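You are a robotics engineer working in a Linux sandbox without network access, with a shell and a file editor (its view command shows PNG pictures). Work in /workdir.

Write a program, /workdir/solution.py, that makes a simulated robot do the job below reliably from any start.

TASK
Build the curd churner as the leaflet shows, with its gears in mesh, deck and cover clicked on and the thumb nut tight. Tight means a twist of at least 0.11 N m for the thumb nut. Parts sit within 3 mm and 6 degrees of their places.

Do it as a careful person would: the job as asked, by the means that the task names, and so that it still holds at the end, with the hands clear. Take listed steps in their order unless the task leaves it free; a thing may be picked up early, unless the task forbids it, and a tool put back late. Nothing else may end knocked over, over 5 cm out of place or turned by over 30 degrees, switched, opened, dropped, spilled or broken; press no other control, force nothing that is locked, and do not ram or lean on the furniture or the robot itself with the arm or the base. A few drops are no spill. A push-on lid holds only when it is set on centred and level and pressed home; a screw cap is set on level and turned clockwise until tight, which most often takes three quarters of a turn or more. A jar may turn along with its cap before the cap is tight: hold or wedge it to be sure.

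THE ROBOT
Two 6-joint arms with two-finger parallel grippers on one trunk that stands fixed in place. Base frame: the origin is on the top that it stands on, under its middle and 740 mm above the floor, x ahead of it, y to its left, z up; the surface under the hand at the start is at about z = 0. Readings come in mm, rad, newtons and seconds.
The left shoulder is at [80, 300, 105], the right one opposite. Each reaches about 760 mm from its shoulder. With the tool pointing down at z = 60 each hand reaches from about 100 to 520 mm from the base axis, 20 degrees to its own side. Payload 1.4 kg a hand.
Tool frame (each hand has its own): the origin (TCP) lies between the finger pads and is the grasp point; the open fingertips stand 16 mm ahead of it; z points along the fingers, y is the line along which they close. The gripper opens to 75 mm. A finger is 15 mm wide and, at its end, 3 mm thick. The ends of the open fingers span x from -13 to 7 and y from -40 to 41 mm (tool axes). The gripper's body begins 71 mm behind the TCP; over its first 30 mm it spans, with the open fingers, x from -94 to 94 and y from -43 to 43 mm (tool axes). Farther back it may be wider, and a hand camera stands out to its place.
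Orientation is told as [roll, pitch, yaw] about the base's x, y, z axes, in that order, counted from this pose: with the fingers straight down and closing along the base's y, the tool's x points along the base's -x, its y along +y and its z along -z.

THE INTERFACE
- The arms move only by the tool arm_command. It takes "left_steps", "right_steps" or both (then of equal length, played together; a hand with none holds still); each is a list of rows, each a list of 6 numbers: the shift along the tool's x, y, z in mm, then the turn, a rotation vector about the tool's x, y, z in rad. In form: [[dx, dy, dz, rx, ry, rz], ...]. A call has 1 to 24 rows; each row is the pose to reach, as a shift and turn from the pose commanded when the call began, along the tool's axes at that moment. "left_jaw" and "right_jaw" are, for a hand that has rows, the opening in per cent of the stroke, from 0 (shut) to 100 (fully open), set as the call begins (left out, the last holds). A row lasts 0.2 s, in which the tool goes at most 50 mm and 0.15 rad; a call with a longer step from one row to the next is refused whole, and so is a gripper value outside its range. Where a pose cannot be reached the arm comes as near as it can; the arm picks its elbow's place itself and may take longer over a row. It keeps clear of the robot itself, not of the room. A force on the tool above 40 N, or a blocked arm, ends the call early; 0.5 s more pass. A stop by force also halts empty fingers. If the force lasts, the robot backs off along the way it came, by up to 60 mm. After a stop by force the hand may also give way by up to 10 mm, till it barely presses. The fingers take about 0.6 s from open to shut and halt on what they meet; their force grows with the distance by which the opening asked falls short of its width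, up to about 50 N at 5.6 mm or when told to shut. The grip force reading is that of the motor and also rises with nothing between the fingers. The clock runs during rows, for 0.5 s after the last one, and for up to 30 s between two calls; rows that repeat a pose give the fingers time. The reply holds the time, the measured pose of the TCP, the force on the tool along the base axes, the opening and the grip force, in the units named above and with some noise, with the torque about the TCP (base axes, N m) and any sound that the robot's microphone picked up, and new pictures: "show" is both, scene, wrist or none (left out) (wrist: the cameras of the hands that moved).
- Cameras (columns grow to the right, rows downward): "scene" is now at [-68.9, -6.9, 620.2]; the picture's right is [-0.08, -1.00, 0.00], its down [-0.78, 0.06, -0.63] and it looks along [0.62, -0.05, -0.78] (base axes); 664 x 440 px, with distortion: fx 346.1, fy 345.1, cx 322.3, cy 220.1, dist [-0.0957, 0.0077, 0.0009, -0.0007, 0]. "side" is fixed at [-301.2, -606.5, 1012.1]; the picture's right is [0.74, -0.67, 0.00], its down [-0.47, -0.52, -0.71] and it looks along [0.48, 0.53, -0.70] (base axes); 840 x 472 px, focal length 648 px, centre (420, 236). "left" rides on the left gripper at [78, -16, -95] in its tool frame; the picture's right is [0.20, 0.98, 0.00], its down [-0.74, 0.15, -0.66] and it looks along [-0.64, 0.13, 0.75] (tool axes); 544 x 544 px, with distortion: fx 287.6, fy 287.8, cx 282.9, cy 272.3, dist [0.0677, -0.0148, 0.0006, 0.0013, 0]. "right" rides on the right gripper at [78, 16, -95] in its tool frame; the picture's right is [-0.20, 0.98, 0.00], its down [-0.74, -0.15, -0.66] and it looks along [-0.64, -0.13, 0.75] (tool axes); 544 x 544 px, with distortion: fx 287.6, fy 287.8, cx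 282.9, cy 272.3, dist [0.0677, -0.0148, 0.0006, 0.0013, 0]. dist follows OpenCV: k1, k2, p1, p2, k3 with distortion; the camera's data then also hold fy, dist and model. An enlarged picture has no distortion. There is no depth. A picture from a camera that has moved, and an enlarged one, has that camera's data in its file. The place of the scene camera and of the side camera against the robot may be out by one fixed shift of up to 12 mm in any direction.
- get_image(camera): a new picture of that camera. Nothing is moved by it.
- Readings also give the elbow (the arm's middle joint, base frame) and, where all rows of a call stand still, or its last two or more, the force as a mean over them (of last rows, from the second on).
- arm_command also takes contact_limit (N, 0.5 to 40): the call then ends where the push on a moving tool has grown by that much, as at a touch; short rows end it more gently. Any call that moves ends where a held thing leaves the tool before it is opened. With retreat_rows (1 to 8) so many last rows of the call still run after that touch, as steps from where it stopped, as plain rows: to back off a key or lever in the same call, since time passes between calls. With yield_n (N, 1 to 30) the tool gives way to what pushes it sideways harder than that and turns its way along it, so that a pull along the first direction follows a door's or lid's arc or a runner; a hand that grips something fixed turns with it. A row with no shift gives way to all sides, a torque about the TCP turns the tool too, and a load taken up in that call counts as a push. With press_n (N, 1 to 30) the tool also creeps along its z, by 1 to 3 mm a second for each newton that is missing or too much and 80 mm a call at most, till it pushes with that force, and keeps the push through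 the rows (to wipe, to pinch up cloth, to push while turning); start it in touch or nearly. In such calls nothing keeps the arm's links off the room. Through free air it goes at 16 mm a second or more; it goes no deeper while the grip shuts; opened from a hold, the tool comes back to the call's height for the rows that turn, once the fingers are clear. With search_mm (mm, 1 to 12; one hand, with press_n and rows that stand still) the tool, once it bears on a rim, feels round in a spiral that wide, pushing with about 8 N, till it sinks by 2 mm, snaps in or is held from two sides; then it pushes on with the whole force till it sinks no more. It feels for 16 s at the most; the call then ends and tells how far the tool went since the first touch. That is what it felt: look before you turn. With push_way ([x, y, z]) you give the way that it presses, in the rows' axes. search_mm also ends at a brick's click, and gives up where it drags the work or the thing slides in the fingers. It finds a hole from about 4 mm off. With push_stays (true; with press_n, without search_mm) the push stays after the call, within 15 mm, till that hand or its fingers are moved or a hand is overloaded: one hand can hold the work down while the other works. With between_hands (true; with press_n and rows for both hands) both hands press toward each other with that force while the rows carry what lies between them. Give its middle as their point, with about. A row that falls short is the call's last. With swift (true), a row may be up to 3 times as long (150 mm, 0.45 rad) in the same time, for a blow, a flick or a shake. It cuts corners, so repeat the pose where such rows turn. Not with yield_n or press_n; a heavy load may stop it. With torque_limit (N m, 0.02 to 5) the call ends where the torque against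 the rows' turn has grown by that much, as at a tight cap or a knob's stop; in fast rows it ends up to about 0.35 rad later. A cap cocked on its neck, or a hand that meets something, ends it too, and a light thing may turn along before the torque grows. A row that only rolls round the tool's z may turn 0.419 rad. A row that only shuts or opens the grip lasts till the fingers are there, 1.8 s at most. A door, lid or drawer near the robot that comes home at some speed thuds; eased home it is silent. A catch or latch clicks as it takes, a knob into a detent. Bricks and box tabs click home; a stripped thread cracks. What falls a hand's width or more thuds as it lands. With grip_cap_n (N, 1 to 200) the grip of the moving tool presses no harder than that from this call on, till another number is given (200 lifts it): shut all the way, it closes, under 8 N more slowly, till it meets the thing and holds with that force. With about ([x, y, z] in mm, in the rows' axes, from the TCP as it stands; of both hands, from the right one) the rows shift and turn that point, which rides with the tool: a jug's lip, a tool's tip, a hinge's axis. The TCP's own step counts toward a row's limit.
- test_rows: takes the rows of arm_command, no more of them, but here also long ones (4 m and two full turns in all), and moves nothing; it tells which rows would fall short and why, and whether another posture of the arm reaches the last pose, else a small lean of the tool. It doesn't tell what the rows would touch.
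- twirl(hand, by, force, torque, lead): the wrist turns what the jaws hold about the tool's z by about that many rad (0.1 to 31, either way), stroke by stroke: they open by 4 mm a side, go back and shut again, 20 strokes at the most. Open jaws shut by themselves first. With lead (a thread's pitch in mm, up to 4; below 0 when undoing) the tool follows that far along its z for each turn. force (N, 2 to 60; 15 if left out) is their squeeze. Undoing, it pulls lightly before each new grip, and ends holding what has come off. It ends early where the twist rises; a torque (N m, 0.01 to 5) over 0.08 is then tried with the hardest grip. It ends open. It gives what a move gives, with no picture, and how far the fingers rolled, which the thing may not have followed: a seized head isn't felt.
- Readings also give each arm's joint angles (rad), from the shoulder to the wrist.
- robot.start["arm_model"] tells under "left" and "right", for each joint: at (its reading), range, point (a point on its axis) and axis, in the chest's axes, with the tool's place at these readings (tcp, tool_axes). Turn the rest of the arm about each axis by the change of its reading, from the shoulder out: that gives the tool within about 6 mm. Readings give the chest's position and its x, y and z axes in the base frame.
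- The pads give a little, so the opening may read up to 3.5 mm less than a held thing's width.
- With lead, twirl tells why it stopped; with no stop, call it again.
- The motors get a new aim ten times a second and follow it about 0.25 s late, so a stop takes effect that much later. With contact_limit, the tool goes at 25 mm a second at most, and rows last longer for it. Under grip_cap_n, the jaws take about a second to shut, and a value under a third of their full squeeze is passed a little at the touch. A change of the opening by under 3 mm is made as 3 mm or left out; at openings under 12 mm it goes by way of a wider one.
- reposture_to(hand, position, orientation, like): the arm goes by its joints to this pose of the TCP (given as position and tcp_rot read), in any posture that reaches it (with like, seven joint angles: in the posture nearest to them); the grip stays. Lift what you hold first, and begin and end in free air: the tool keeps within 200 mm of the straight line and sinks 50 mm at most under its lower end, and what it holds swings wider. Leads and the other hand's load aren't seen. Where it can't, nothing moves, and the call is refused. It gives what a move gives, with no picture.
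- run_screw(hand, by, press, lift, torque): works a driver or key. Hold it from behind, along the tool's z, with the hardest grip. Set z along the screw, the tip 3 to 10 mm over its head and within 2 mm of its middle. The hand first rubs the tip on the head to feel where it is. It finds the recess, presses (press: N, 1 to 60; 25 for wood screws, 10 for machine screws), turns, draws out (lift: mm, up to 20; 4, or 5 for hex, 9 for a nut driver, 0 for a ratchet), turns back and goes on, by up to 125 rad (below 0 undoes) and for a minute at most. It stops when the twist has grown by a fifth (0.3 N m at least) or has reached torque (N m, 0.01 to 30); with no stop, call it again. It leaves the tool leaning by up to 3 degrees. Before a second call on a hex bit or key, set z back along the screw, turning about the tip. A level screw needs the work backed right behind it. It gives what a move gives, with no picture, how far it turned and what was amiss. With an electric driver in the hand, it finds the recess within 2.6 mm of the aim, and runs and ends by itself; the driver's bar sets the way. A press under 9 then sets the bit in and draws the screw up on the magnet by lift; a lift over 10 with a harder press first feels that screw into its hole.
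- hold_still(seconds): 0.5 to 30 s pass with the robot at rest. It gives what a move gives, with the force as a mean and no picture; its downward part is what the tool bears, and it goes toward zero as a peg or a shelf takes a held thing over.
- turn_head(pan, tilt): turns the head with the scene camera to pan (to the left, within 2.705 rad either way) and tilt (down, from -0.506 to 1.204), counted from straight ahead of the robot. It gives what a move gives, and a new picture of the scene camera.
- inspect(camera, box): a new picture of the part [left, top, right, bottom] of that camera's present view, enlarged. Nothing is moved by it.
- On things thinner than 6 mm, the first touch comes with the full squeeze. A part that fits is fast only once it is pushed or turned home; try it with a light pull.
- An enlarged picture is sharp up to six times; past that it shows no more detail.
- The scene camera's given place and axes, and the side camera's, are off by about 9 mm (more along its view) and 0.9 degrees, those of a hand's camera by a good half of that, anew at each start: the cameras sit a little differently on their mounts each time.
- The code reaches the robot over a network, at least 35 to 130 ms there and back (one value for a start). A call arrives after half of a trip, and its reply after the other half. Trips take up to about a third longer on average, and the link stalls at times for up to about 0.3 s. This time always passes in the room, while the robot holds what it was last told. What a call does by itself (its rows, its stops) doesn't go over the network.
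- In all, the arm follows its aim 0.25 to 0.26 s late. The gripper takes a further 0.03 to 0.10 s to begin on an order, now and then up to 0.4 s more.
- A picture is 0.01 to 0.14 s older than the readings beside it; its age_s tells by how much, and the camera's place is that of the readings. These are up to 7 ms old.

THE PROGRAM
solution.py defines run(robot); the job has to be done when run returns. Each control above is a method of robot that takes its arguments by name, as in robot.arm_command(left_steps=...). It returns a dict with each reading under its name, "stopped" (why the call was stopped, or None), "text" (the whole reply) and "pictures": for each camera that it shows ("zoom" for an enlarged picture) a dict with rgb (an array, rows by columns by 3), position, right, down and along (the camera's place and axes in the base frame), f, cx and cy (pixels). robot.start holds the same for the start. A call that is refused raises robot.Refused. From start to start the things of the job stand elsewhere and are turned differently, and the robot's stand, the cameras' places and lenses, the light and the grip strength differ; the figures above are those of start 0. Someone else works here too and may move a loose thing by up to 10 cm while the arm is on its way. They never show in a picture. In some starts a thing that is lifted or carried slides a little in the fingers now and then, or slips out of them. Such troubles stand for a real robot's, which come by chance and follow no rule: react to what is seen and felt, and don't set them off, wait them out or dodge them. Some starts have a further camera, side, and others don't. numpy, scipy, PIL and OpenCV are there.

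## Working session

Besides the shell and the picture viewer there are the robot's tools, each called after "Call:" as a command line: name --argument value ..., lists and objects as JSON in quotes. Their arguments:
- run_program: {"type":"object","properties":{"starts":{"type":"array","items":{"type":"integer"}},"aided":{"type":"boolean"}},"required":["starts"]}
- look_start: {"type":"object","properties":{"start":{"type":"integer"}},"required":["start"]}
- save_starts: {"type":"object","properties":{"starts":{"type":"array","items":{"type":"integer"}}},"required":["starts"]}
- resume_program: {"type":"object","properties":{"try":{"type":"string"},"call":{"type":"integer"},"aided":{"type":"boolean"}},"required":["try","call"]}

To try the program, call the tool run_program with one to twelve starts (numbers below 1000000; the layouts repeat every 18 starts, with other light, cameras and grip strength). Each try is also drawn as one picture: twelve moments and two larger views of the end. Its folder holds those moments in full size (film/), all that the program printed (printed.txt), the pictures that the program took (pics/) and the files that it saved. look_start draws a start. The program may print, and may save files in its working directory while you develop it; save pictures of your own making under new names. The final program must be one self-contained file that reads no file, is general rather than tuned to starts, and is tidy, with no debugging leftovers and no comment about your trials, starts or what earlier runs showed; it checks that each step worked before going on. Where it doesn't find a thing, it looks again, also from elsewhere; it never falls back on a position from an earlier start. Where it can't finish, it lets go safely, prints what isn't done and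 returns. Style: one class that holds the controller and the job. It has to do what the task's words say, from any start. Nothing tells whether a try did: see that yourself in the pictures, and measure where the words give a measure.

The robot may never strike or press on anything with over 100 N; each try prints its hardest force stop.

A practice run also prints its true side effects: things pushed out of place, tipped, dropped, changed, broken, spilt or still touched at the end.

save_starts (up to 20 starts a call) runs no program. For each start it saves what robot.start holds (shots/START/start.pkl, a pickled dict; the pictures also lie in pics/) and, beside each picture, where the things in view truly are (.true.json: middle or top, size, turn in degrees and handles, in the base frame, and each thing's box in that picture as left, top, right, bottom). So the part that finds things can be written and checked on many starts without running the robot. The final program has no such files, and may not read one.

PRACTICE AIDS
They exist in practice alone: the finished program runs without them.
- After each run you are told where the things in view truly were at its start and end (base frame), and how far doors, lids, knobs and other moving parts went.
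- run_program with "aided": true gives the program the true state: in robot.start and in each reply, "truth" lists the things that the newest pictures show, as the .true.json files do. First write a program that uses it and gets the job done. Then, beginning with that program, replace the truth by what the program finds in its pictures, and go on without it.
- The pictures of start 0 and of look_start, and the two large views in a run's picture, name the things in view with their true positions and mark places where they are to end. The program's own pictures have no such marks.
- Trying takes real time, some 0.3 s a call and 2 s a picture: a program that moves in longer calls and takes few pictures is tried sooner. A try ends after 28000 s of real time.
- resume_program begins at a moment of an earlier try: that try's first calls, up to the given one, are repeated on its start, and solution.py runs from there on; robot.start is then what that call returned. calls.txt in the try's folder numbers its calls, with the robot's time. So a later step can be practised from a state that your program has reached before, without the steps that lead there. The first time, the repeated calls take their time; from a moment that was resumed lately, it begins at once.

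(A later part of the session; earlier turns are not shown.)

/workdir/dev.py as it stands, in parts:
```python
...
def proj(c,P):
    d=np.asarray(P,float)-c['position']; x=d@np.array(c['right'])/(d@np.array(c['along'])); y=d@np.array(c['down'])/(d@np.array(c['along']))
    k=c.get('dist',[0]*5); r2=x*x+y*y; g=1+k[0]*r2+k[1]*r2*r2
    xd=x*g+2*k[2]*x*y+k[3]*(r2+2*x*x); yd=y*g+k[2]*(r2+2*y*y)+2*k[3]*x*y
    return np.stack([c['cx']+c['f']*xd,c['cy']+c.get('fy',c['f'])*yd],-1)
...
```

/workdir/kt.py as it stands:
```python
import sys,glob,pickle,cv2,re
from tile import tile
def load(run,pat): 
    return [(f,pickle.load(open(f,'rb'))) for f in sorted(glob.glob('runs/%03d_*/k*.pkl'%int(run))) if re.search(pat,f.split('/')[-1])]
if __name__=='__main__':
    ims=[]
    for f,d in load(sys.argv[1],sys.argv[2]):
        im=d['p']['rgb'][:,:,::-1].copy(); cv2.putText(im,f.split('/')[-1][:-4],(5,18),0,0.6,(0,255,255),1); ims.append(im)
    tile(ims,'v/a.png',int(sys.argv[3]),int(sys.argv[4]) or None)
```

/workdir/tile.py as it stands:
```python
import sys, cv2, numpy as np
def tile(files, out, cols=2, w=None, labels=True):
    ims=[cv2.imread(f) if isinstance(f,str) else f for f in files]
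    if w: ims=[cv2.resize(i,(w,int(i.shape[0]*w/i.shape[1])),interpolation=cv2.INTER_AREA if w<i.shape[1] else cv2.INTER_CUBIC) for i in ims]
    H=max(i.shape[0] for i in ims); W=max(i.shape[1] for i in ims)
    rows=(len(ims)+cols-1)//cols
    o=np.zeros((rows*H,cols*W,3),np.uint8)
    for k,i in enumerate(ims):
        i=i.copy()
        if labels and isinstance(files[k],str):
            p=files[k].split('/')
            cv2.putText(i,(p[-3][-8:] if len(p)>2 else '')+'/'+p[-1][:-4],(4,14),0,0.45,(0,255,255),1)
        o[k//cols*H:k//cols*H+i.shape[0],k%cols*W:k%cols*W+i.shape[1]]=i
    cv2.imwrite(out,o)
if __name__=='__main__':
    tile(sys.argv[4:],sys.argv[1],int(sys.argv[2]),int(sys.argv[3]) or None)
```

View /workdir/v/a.png

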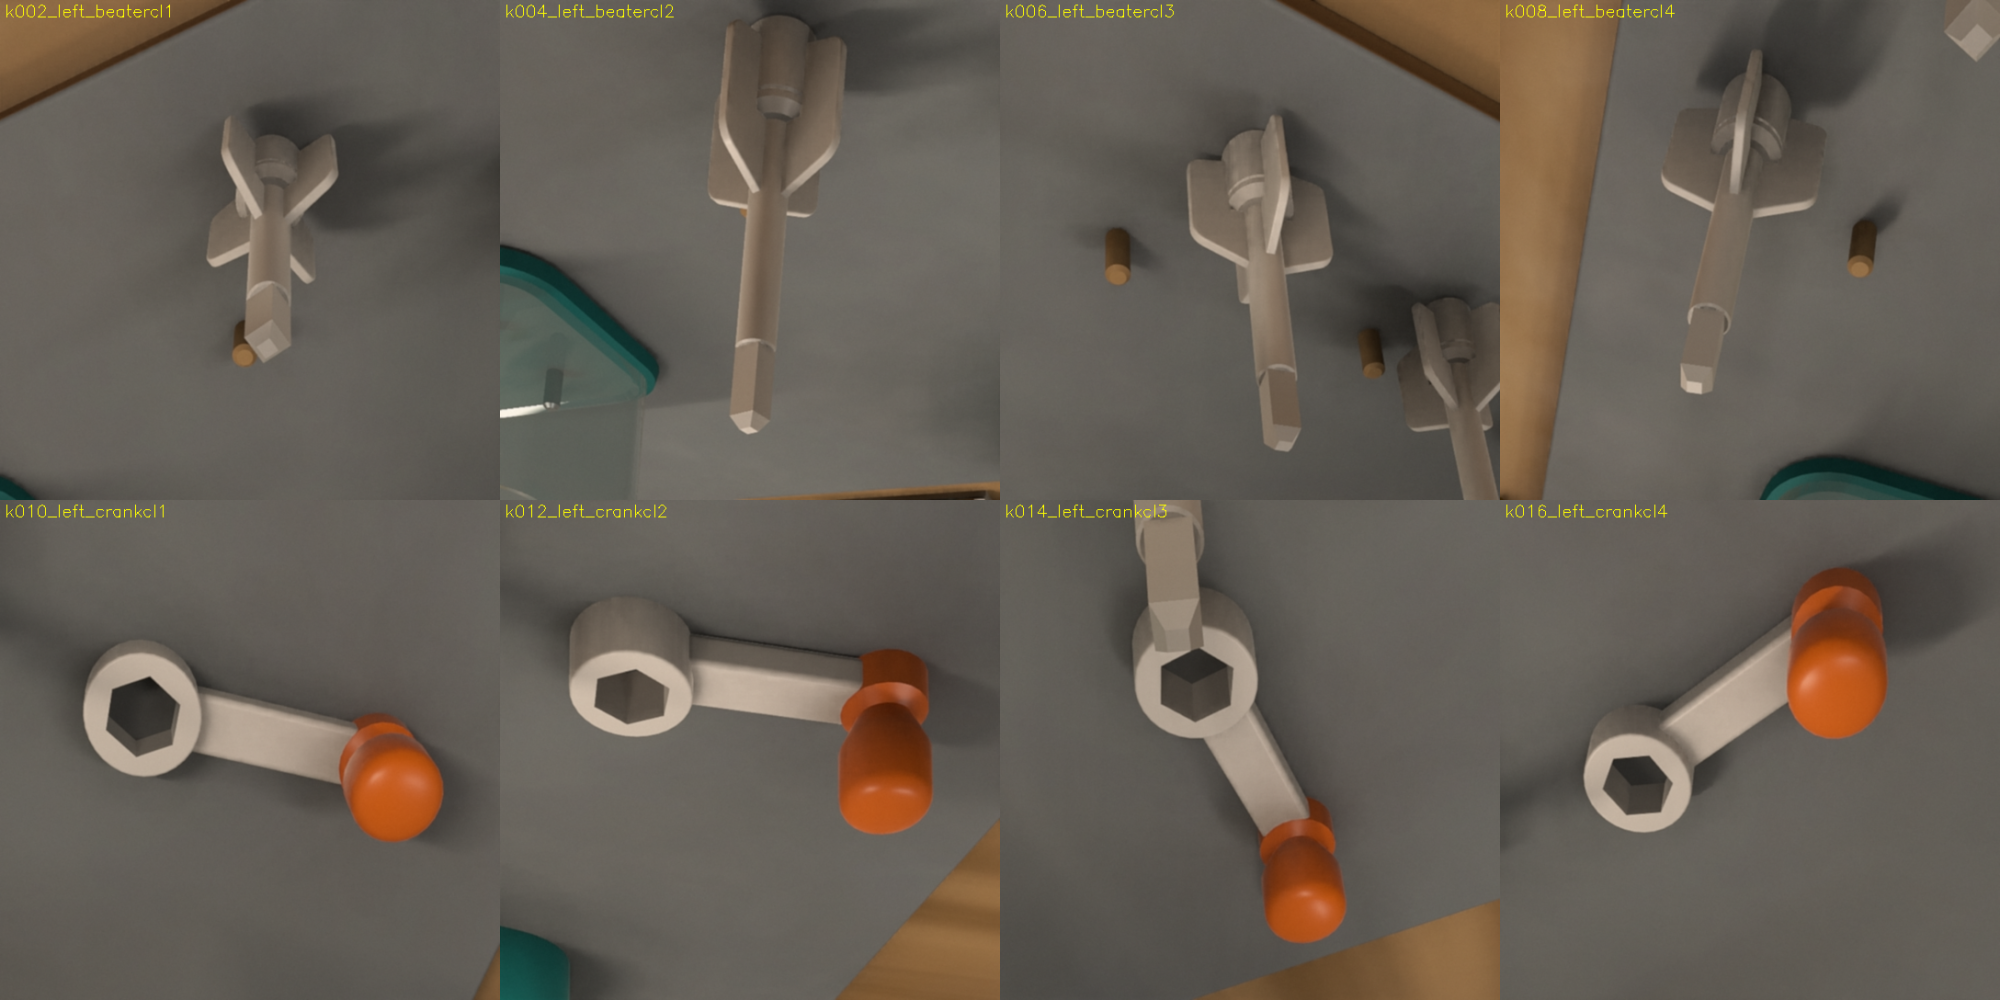

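```bash
cd /workdir; python3 kt.py 5 '(gears|gearb)r\d.pkl|nuttr2.pkl' 4 450; cp v/a.png v/b.png; python3 kt.py 5 '(deckgl[12]|jarcl1|jarcr[23]|covergr[12]).pkl' 4 480
```

```text
(no output)
```

View /workdir/v/b.png

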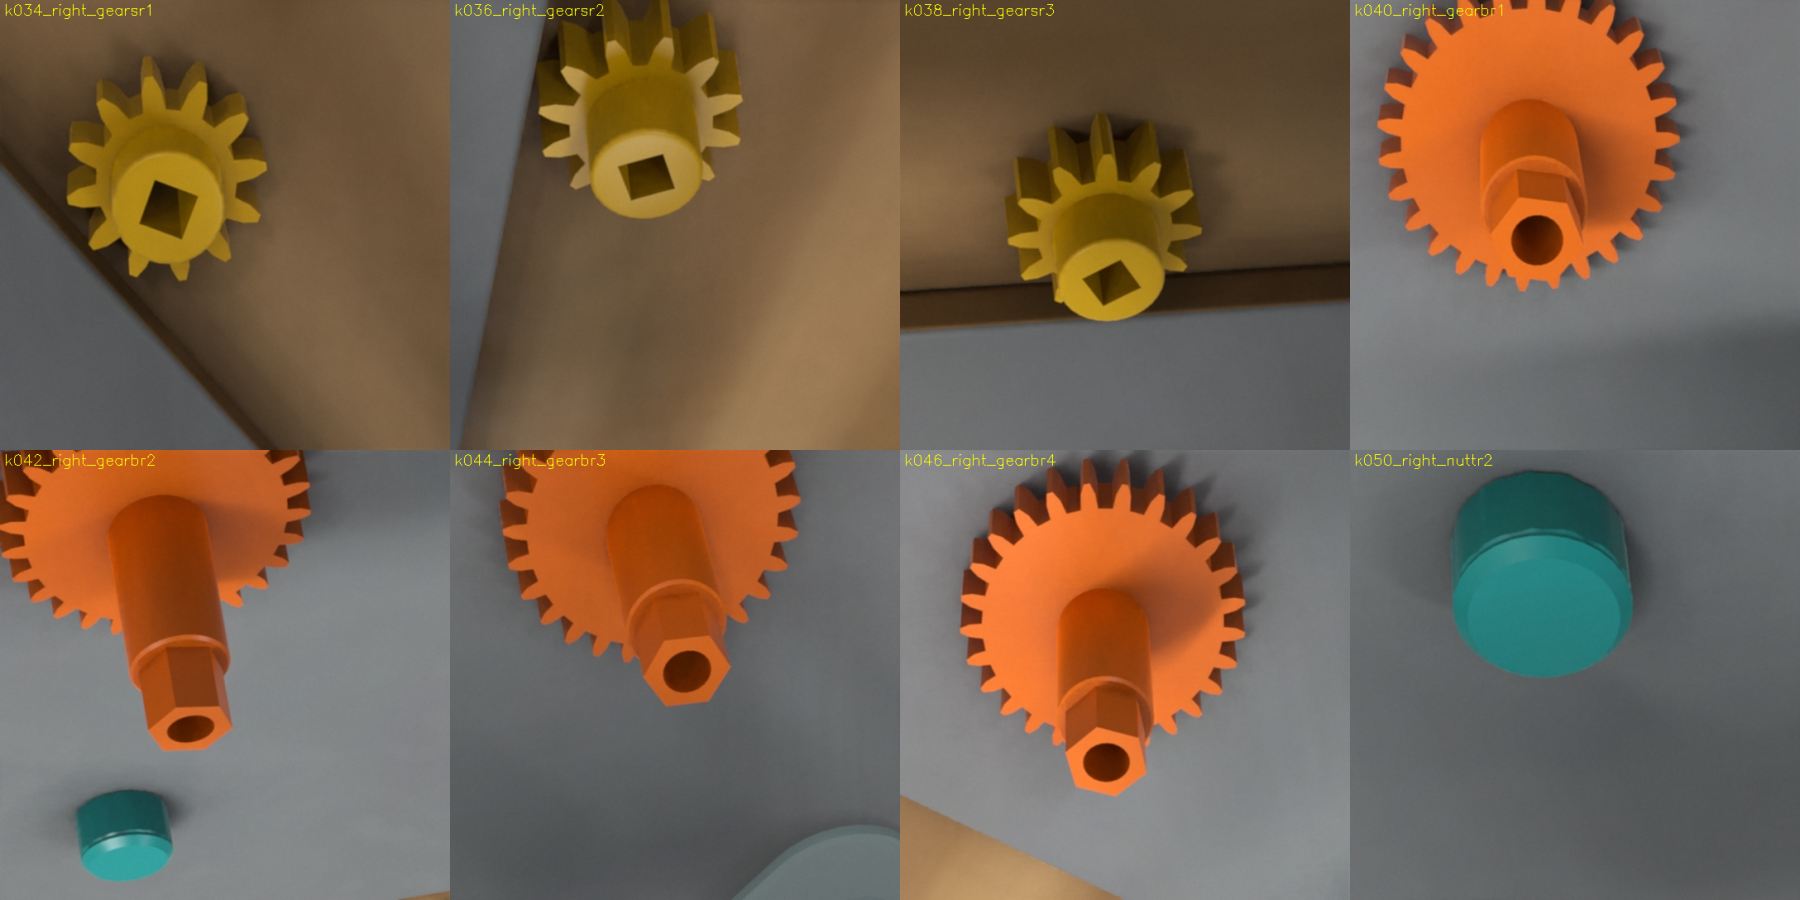

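View /workdir/v/a.png

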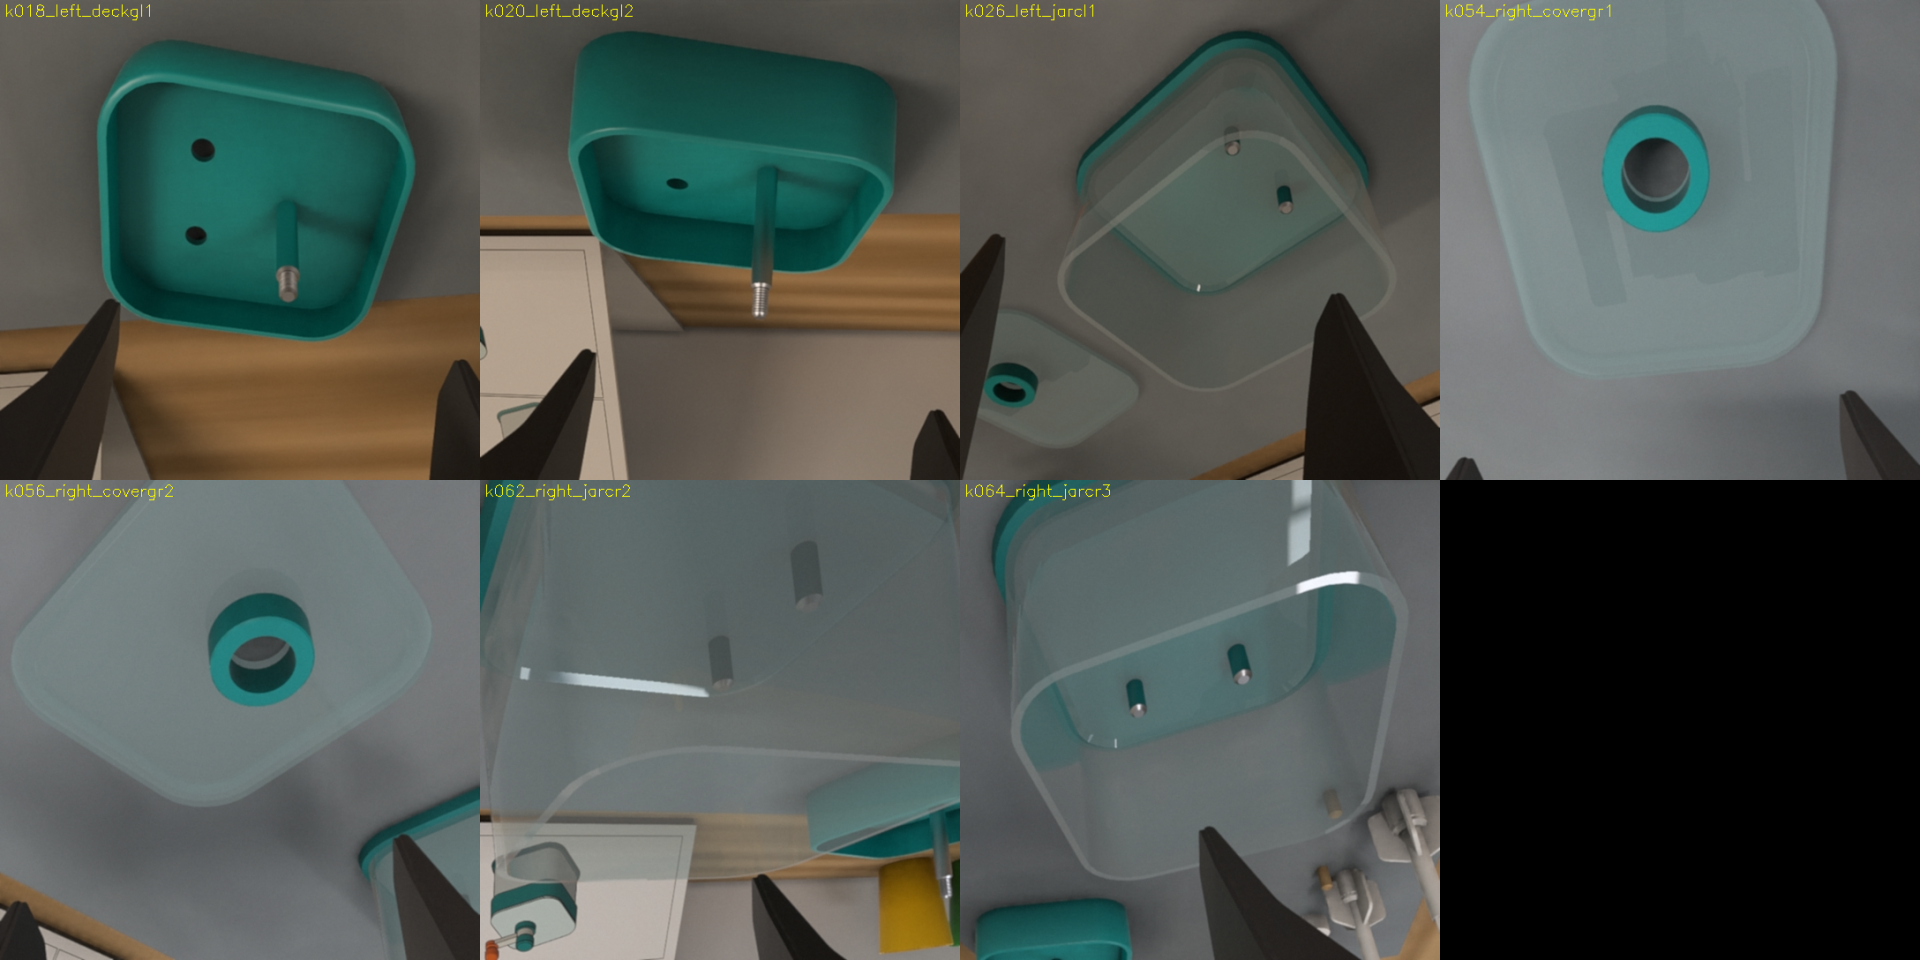

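```bash
cd /workdir
cat > vis.py <<'EOF'
import cv2
import numpy as np
from types import SimpleNamespace as Record
from scipy.spatial.transform import Rotation

X, Y, Z = np.eye(3)


def turn(vector):
    return cv2.Rodrigues(np.asarray(vector, float).reshape(3, 1))[0]


def rotvec(matrix):
    return Rotation.from_matrix(matrix[:3, :3]).as_rotvec()


def frame(place=(0, 0, 0), axes=None):
    pose = np.eye(4)
    pose[:3, 3] = place
    if axes is not None:
        pose[:3, :3] = axes
    return pose


def spin(vector, about=(0, 0, 0)):
    axes = turn(vector)
    return frame(about - axes @ about, axes)


def inverse(pose):
    return frame(-pose[:3, :3].T @ pose[:3, 3], pose[:3, :3].T)


def carry(pose, points):
    return np.asarray(points, float) @ pose[:3, :3].T + pose[:3, 3]


def offset(pose, origin):
    """Shift and turn, along the outer axes, that lead from origin to pose."""
    return np.r_[pose[:3, 3] - origin[:3, 3], rotvec(pose[:3, :3] @ origin[:3, :3].T)]


def nudged(pose, step):
    return frame(pose[:3, 3] + step[:3], turn(step[3:]) @ pose[:3, :3])


def unit(vector):
    return vector / (np.linalg.norm(vector, axis=-1, keepdims=True) + 1e-12)


def ring(radius, z, n=36, at=(0, 0), phase=0.0):
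    angle = phase + np.arange(n) * 2 * np.pi / n
    return np.c_[at[0] + radius * np.cos(angle), at[1] + radius * np.sin(angle), np.full(n, z)]


def lathe(profile, **how):
    return [ring(radius, z, **how) for radius, z in profile]


def rounded(half_x, half_y, radius, z, at=(0, 0)):
    angle = (np.arange(4)[:, None] + np.linspace(0, 1, 8)).ravel() * np.pi / 2
    corner = np.repeat([[1, 1], [-1, 1], [-1, -1], [1, -1]], 8, axis=0) * [half_x - radius, half_y - radius]
    return np.c_[at + corner + radius * np.c_[np.cos(angle), np.sin(angle)], np.full(32, z)]


def teeth(count, flank, z, phase=0.0):
    """Outline of a gear; flank lists (radius, half width) of a tooth from root to tip."""
    radius, half = np.array(flank, float).T
    side = np.arcsin(half / radius)
    angle = (phase + np.arange(count)[:, None] * 2 * np.pi / count + np.r_[-side, side[::-1]]).ravel()
    radius = np.tile(np.r_[radius, radius[::-1]], count)
    return np.c_[radius * np.cos(angle), radius * np.sin(angle), np.full(len(angle), z)]


def mesh(solids, clear=()):
    """Triangles and edges of lofted solids. A solid of one ring is a mark, such as the mouth of a hole."""
    points, faces, opaque = [], [], []
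    for index, rings in enumerate(list(solids) + list(clear)):
        first, n = len(points), len(rings[0])
        points += list(np.concatenate(rings)) + [rings[0].mean(0), rings[-1].mean(0)]
        here, ahead = first + np.arange(n), first + (np.arange(n) + 1) % n
        top = n * (len(rings) - 1)
        new = [np.c_[here + top, ahead + top, np.full(n, len(points) - 1)]]
        if top:
            new.append(np.c_[ahead, here, np.full(n, len(points) - 2)])
        for low in range(0, top, n):
            new += [np.c_[here + low, ahead + low, ahead + low + n], np.c_[here + low, ahead + low + n, here + low + n]]
        faces += new
        opaque += [index < len(solids) and top > 0] * n * len(new)
    points, faces = np.array(points), np.concatenate(faces)
    corners = points[faces]
    normals = unit(np.cross(corners[:, 1] - corners[:, 0], corners[:, 2] - corners[:, 0]))
    beside = {}
    for index, (a, b, c) in enumerate(faces.tolist()):
        for pair in ((a, b), (b, c), (c, a)):
            beside.setdefault((min(pair), max(pair)), []).append(index)
    edges = np.array([pair + (near[0], near[-1]) for pair, near in beside.items()])
    bend = np.where(edges[:, 2] == edges[:, 3], -1, (normals[edges[:, 2]] * normals[edges[:, 3]]).sum(1))
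    keep = bend < 0.9999
    return Record(points=points, faces=faces, normals=normals, opaque=np.array(opaque),
                  edges=edges[keep], sharp=bend[keep] < 0.72)


def as_view(picture):
    """A picture made ready for measuring: brightness and two colour channels on a log scale."""
    tone = np.log(picture['rgb'].astype(np.float32) + 16)
    tone = tone @ np.float32([[1 / 3, 0.8, 0.4], [1 / 3, -0.8, 0.4], [1 / 3, 0, -0.8]])
    left, _, right = np.linalg.svd(np.array([picture[name] for name in ('right', 'down', 'along')]).T)
    return Record(rgb=picture['rgb'], tone=tone, f=picture['f'], centre=np.array([picture['cx'], picture['cy']]),
                  size=np.array(tone.shape[1::-1]), pose=frame(picture['position'], left @ right))


def project(view, points):
    local = carry(inverse(view.pose), points)
    return view.centre + view.f * local[..., :2] / np.maximum(local[..., 2:], 1)


def hidden(eye, points, bodies, slack=0.5):
    """Which points the bodies hide from the eye."""
    rays, covered = (points - eye).astype(np.float32), np.zeros(len(points), bool)
    length = np.linalg.norm(rays, axis=1)
    for body in bodies:
        corner = (carry(body.pose, body.shape.points) - eye).astype(np.float32)
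        middle = (corner.min(0) + corner.max(0)) / 2
        near = np.linalg.norm(np.cross(rays, middle), axis=1) / length < np.linalg.norm(corner - middle, axis=1).max()
        a, b, c = corner[body.shape.faces[body.shape.opaque]].transpose(1, 0, 2)
        sides = np.stack([np.cross(b, a), np.cross(c, b), np.cross(a, c)])
        volume = (sides[0] * c).sum(1)
        sides, volume = sides[:, volume > 1e-3], volume[volume > 1e-3]
        near &= ~covered
        if near.any() and len(volume):
            share = sides @ rays[near].T
            ahead = share.sum(0) * (1 - slack / length[near]) > volume[:, None]
            covered[near] = ((share.min(0) > 0) & ahead).any(0)
    return covered


def outline(view, body, others=(), spacing=5.0):
    """Samples of the edges of a body that a view shows: points and directions in the body's frame."""
    shape = body.shape
    eye = carry(inverse(body.pose), view.pose[:3, 3])
    front = (shape.normals * (eye - shape.points[shape.faces[:, 0]])).sum(1) > 0
    one, two = front[shape.edges[:, 2]], front[shape.edges[:, 3]]
    shown = (one != two) | (shape.sharp & one)
    edges, rim = shape.edges[shown], (one != two)[shown]
    pixels = project(view, carry(body.pose, shape.points))
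    length = np.linalg.norm(pixels[edges[:, 1]] - pixels[edges[:, 0]], axis=1).clip(1e-6, 4000)
    total = np.cumsum(length)
    marks = np.arange(spacing / 2, total[-1] if len(total) else 0, spacing)
    which = np.searchsorted(total, marks)
    part = 1 - (total[which] - marks) / length[which]
    start, way = shape.points[edges[which, 0]], shape.points[edges[which, 1]] - shape.points[edges[which, 0]]
    points = start + part[:, None] * way
    world = carry(body.pose, points)
    pixels = project(view, world)
    keep = ((pixels > 4) & (pixels < view.size - 5)).all(1) & ((world - view.pose[:3, 3]) @ view.pose[:3, 2] > 20)
    keep[keep] = ~hidden(view.pose[:3, 3], world[keep], [body, *(other for other in others if other is not body)])
    return Record(points=points[keep], ways=unit(way[keep]), rim=rim[which][keep],
                  ends=edges[which, :2][keep], part=part[keep])


def edge_pixels(view, pose, samples):
    world = carry(pose, samples.points)
    pixels = project(view, world)
    along = unit(project(view, world + 0.01 * samples.ways @ pose[:3, :3].T) - pixels)
    return pixels, np.c_[-along[:, 1], along[:, 0]]


def edge_offsets(view, pixels, normals, reach):
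    """For each sample: how far along its normal the picture has an edge, and how clear that edge is."""
    steps = np.arange(-np.ceil(2 * reach) - 2, np.ceil(2 * reach) + 2.1)
    along = np.c_[normals[:, 1], -normals[:, 0]]
    profile = 0
    for slide in (-2, -1, 0, 1, 2):
        spots = (pixels + slide * along)[:, None] + steps[:, None] * normals[:, None] - 0.5
        profile = profile + cv2.remap(view.tone, spots.astype(np.float32), None, cv2.INTER_LINEAR,
                                      borderMode=cv2.BORDER_REPLICATE) / 5
    profile = cv2.GaussianBlur(profile, (5, 1), 0.8)
    slope = np.linalg.norm(profile[:, 2:] - profile[:, :-2], axis=2)
    before, middle, after = slope[:, :-2], slope[:, 1:-1], slope[:, 2:]
    clear = middle ** 2 / (middle ** 2 + 0.04 ** 2)
    merit = ((middle >= before) & (middle > after)) * clear * middle ** 0.3 * np.exp(-0.5 * (steps[2:-2] / reach) ** 2)
    rows, best = np.arange(len(pixels)), merit.argmax(1)
    before, middle, after = before[rows, best], middle[rows, best], after[rows, best]
    fine = 0.5 * (before - after) / np.minimum(before - 2 * middle + after, -1e-6)
    return steps[2:-2][best] + fine.clip(-0.5, 0.5), clear[rows, best] * (merit[rows, best] > 0)
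EOF
cat > geo.py <<'EOF'
# dev: parametric models and multi-view shape fit
from vis import *
from kt import load
from tile import tile
import json
def blade(p,k):
    o=np.array([[2,p['b0']],[p['br']-p['bc'],p['b0']],[p['br']-.3*p['bc'],p['b0']+.3*p['bc']],[p['br'],p['b0']+p['bc']],[p['br'],p['b1']-1.2],[p['br']-.35,p['b1']-.2],[p['br']-1.3,p['b1']+.7],[2,p['b2']]])
    R=turn(Z*k*np.pi/2)
    return [np.c_[o[:,0],np.full(len(o),y),o[:,1]]@R.T for y in (p['bt'],-p['bt'])]
q=2**.5
M={}
M['beater']=(dict(hr=7.5,h1=18,h2=21,hr2=6,sr=3.5,s1=70,sq=2.5,s2=81,top=84,tq=1.2,br=16,b0=3,bc=2,b1=33,b2=40,bt=1),['top'],
  lambda p:mesh([lathe([(p['hr'],0),(p['hr'],p['h1']),(p['hr2'],p['h2'])]),lathe([(p['sr'],p['h2']),(p['sr'],p['s1'])],n=24),
     lathe([(p['sq']*q,p['s1']),(p['sq']*q,p['s2']),(p['tq']*q,p['top'])],n=4,phase=np.pi/4)]+[blade(p,k) for k in range(4)]))
M['small']=(dict(r0=9.5,w0=1.5,w1=1.3,r2=14,w2=.5,h=8,hr=7.5,top=17,sq=2.8,ph=0),['r2'],
  lambda p:mesh([[teeth(12,[(p['r0'],p['w0']),(12,p['w1']),(p['r2'],p['w2'])],z,p['ph']) for z in (0,p['h'])],lathe([(p['hr'],p['h']),(p['hr'],p['top'])]),[ring(p['sq']*q,p['top'],4,phase=np.pi/4)]]))
M['big']=(dict(r0=23.5,w0=1.6,w1=1.3,r2=28,w2=.5,h=8,hr=7.5,h1=35,hex=6.9,top=45,bore=3.8,ph=0,hp=0),['r2','ph'],
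  lambda p:mesh([[teeth(26,[(p['r0'],p['w0']),(26,p['w1']),(p['r2'],p['w2'])],z,p['ph']) for z in (0,p['h'])],lathe([(p['hr'],p['h']),(p['hr'],p['h1'])]),lathe([(p['hex'],p['h1']),(p['hex'],p['top'])],n=6,phase=p['hp']),[ring(p['bore'],p['top'])]]))
M['crank']=(dict(r=12,h=10,hex=7.4,hp=0,L=54,aw=6,a0=0,a1=5,kr=8,k1=8,nr=5,n1=10,n2=17,gr=8,g2=26,tr=5,top=30),['L'],
  lambda p:mesh([lathe([(p['r'],0),(p['r'],p['h'])]),[ring(p['hex'],p['h'],6,phase=p['hp'])],[np.array([[10,-p['aw'],z],[p['L']-4,-p['aw'],z],[p['L']-4,p['aw'],z],[10,p['aw'],z]]) for z in (p['a0'],p['a1'])],
     lathe([(p['kr'],0),(p['kr'],p['k1']),(p['nr'],p['n1']),(p['gr'],p['n2']),(p['gr'],p['g2']),((p['gr']*.7+.3*p['tr']),p['g2']*.3+.7*p['top']),(p['tr'],p['top'])],at=(p['L'],0))]))
M['nut']=(dict(r=13,h=13,r2=11,top=15),['r'],lambda p:mesh([lathe([(p['r'],0),(p['r'],p['h']),(p['r2'],p['top'])])]))
M['deck']=(dict(a=54,b=50,r=22,h=29,w=3,fl=11,px=16,pr=3.5,p1=57,tr=2.5,top=67,hx=-17,hy=19,hr=4),['a'],
  lambda p:mesh([[rounded(p['a']-i,p['b']-i,p['r']-i,z) for i,z in((0,0),(0,p['h']),(p['w'],p['h']),(p['w'],p['fl']))],lathe([(p['pr'],p['fl']),(p['pr'],p['p1']),(p['tr'],p['p1']+.8),(p['tr'],p['top'])],n=24,at=(p['px'],0))]+[[ring(p['hr'],p['fl'],at=(p['hx'],s*p['hy']))] for s in(1,-1)]))
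M['cover']=(dict(a=54,b=50,r=22,z0=5,z1=8,px=16,br=13,top=18,ir=8),['a'],
  lambda p:mesh([lathe([(p['br'],p['z1']),(p['br'],p['top'])],at=(p['px'],0)),[ring(p['ir'],p['top'],at=(p['px'],0))]],[[rounded(p['a'],p['b'],p['r'],z) for z in(p['z0'],p['z1'])]]))
M['jar']=(dict(a=53,b=49,r=22,h=4,wa=50,wb=46,wr=19,top=70,t=2.5,fl=6,hx=-17,hy=19,pr=2.5,p1=16,p2=18,tr=.8),['a'],
  lambda p:mesh([[rounded(p['a'],p['b'],p['r'],z) for z in(0,p['h'])]]+[lathe([(p['pr'],p['fl']),(p['pr'],p['p1']),(p['tr'],p['p2'])],n=16,at=(p['hx'],s*p['hy'])) for s in(1,-1)],
     [[rounded(p['wa'],p['wb'],p['wr'],p['top'])],[rounded(p['wa']-p['t'],p['wb']-p['t'],p['wr']-p['t'],p['top'])]]))
def draw(view,bodies,others=(),scale=1,color=(0,255,0),sp=3):
    im=cv2.resize(view.rgb[:,:,::-1].copy(),None,fx=scale,fy=scale,interpolation=cv2.INTER_CUBIC)
    for b in bodies:
        s=outline(view,b,list(bodies)+list(others),sp)
        for u in project(view,carry(b.pose,s.points))*scale:
            im[int(u[1]),int(u[0])]=color; im[int(u[1]),min(int(u[0])+1,im.shape[1]-1)]=color
    return im
def shift_search(view,body,R=150,k=4):
    t=cv2.GaussianBlur(cv2.resize(view.tone,None,fx=1/k,fy=1/k,interpolation=cv2.INTER_AREA),(0,0),.6)
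    gx=cv2.Sobel(t,-1,1,0)/8; gy=cv2.Sobel(t,-1,0,1)/8
    r=R//k
    maps=[]
    for a in np.arange(8)*np.pi/8:
        g=np.linalg.norm(gx*np.cos(a)+gy*np.sin(a),axis=2); h=np.linalg.norm(-gx*np.sin(a)+gy*np.cos(a),axis=2)
        maps.append(np.pad((g*g-h*h)/(g*g+h*h+.02**2),2*r))
    big=Record(**vars(view)); big.centre=view.centre+R; big.size=view.size+2*R
    s=outline(big,body,(),6); px,n=edge_pixels(big,body.pose,s); px=(px/k).astype(int)
    o=np.round(np.arctan2(n[:,1],n[:,0])/np.pi*8).astype(int)%8
    S=np.zeros((2*r+1,2*r+1))
    for (x,y),a in zip(px,o):
        m=maps[a][y:y+2*r+1,x:x+2*r+1]
        if m.shape==S.shape: S+=m
    y,x=np.unravel_index(S.argmax(),S.shape)
    return np.array([x-r,y-r])*k,S.max()/len(px)
def aim(view,body,d):
    c=view.pose[:3,3]; P=carry(body.pose,body.shape.points.mean(0)); u=project(view,P)
    r1=unit(view.pose[:3,:3]@np.r_[(u-view.centre)/view.f,1]); r2=unit(view.pose[:3,:3]@np.r_[(u+d-view.centre)/view.f,1])
    return spin(np.cross(r1,r2),c)@body.pose
def shape_fit(name,views,poses,p,free,sched=(6,4,3,2,1.5,1.2,1,1),prior=.5):
    _,fixed,fn=M[name]; keys=[k for k in p if k not in fixed] if free is True else list(free or []); p0=dict(p); P0=[x.copy() for x in poses]
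    for reach in sched:
        sh=fn(p); dV=[(fn({**p,k:p[k]+.01}).points-sh.points)/.01 for k in keys]
        N=6*len(views)+len(keys); H=np.zeros((N,N)); g=np.zeros(N); res=[]
        for i,v in enumerate(views):
            b=Record(shape=sh,pose=poses[i]); s=outline(v,b,(),3); px,n=edge_pixels(v,b.pose,s); d,w=edge_offsets(v,px,n,reach)
            W=carry(b.pose,s.points); L=carry(inverse(v.pose),W)
            G=(v.f/L[:,2:]*np.c_[n,-(n*L[:,:2]).sum(1)/L[:,2]])@v.pose[:3,:3].T
            Jm=np.zeros((len(d),N)); Jm[:,6*i:6*i+6]=np.c_[G,np.cross(W-b.pose[:3,3],G)]
            for j,dv in enumerate(dV):
                e=dv[s.ends[:,0]]*(1-s.part[:,None])+dv[s.ends[:,1]]*s.part[:,None]
                Jm[:,6*len(views)+j]=(G*(e@b.pose[:3,:3].T)).sum(1)
            w=w/(1+(d/(.7*reach))**2)**2; res.append(np.median(np.abs(d)))
            H+=Jm.T@(Jm*w[:,None]); g+=Jm.T@(w*d)
            pr=1/np.array([15,15,15,.05,.05,.1])**2; H[6*i:6*i+6,6*i:6*i+6]+=np.diag(pr); g[6*i:6*i+6]-=pr*offset(poses[i],P0[i])
        for j,k in enumerate(keys): H[6*len(views)+j,6*len(views)+j]+=1/prior**2
        x=np.linalg.solve(H,g)
        for i in range(len(views)): poses[i]=nudged(poses[i],x[6*i:6*i+6])
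        for j,k in enumerate(keys): p[k]+=x[6*len(views)+j]
    return res
TR={'beater':([257,190,9],103,0),'small':([210,-4,0],-151,0),'big':([308,-275,9],-134,0),'crank':([295,344,9],93,-25),'deck':([464,263,9],75,0),'cover':([378,-132,9],-174,0),'nut':([423,-295,9],0,0),'jar':([345,40,9],-90,0)}
PAT={'beater':'beaterc','small':'gears','big':'gearb','crank':'crankc','deck':'deckg','cover':'coverg','nut':'nutt','jar':'jarc'}
def start_views(name,p):
    L=load(5,PAT[name]+r'([lr]\d|s|d).pkl'); views=[as_view(d['p']) for f,d in L]
    c,yaw,dx=TR[name]; P=frame(c,turn(Z*np.radians(yaw)))@frame([dx,0,0]); sh=M[name][2](p); poses=[]
    for v in views:
        best=None
        for sc in (0.94,0.97,1,1.03,1.06):
          for a in (-.07,0,.07):
            Q=P@spin(Z*a); Q[:3,3]=v.pose[:3,3]+(Q[:3,3]-v.pose[:3,3])*sc
            b=Record(shape=sh,pose=Q); d,s=shift_search(v,b,180,4)
            if best is None or s>best[0]: best=(s,aim(v,b,d))
        poses.append(best[1])
    return views,poses
def sheet(name,views,poses,p,out,cols=3,w=None,scale=1,crop=True):
    sh=M[name][2](p); ims=[]
    for v,P in zip(views,poses):
        im=draw(v,[Record(shape=sh,pose=P)],scale=scale); u=project(v,carry(P,sh.points))*scale
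        a=np.maximum(u.min(0)-15,0).astype(int); b=(u.max(0)+15).astype(int)
        ims.append(im[a[1]:b[1],a[0]:b[0]] if crop else im)
    if out: tile(ims,out,cols,w)
    return ims
def fmt(p): return ' '.join('%s=%.2f'%kv for kv in p.items())
EOF
cat > g1.py <<'EOF'
from geo import *
import sys,pickle
ims=[]
for name in sys.argv[1:]:
    p=dict(M[name][0]); views,poses=start_views(name,p)
    shape_fit(name,views,poses,p,None,(8,6,4,4))
    r=shape_fit(name,views,poses,p,True,(8,8,6,6,6,4,4,3,3,2,2,1.5,1.2,1,1))
    print(name,fmt(p),np.round(r,2)); pickle.dump((p,poses),open('v/%s.pkl'%name,'wb'))
    ims+=[cv2.resize(i,None,fx=min(1.5,400/max(i.shape)),fy=min(1.5,400/max(i.shape)),interpolation=cv2.INTER_AREA) for i in sheet(name,views,poses,p,None)[:5]]
tile(ims,'v/a.png',5)
EOF
time python3 g1.py beater crank big small
```

```text
beater hr=7.80 h1=16.71 h2=19.20 hr2=5.12 sr=4.23 s1=69.04 sq=2.92 s2=83.72 top=84.00 tq=2.94 br=16.41 b0=4.69 bc=3.67 b1=30.33 b2=37.52 bt=1.00 [0.2  0.21 0.2  0.2  0.14 0.16]
crank r=12.41 h=11.11 hex=8.03 hp=-0.18 L=54.00 aw=6.13 a0=0.79 a1=6.08 kr=9.23 k1=13.47 nr=5.74 n1=11.74 n2=25.13 gr=9.62 g2=27.02 tr=5.48 top=30.30 [0.22 0.41 0.25 0.31 0.13 0.35]
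big r0=23.83 w0=1.59 w1=1.40 r2=28.00 w2=0.54 h=7.89 hr=8.98 h1=34.97 hex=7.64 top=45.43 bore=4.19 ph=0.00 hp=0.03 [0.28 0.34 0.31 0.28 0.19 1.03]
small r0=9.80 w0=1.58 w1=1.40 r2=14.00 w2=0.54 h=8.02 hr=7.55 top=16.92 sq=3.05 ph=-0.00 [0.3  0.35 0.27 0.17 1.17]
real	0m7.401s
user	0m12.610s
sys	0m0.143s
```

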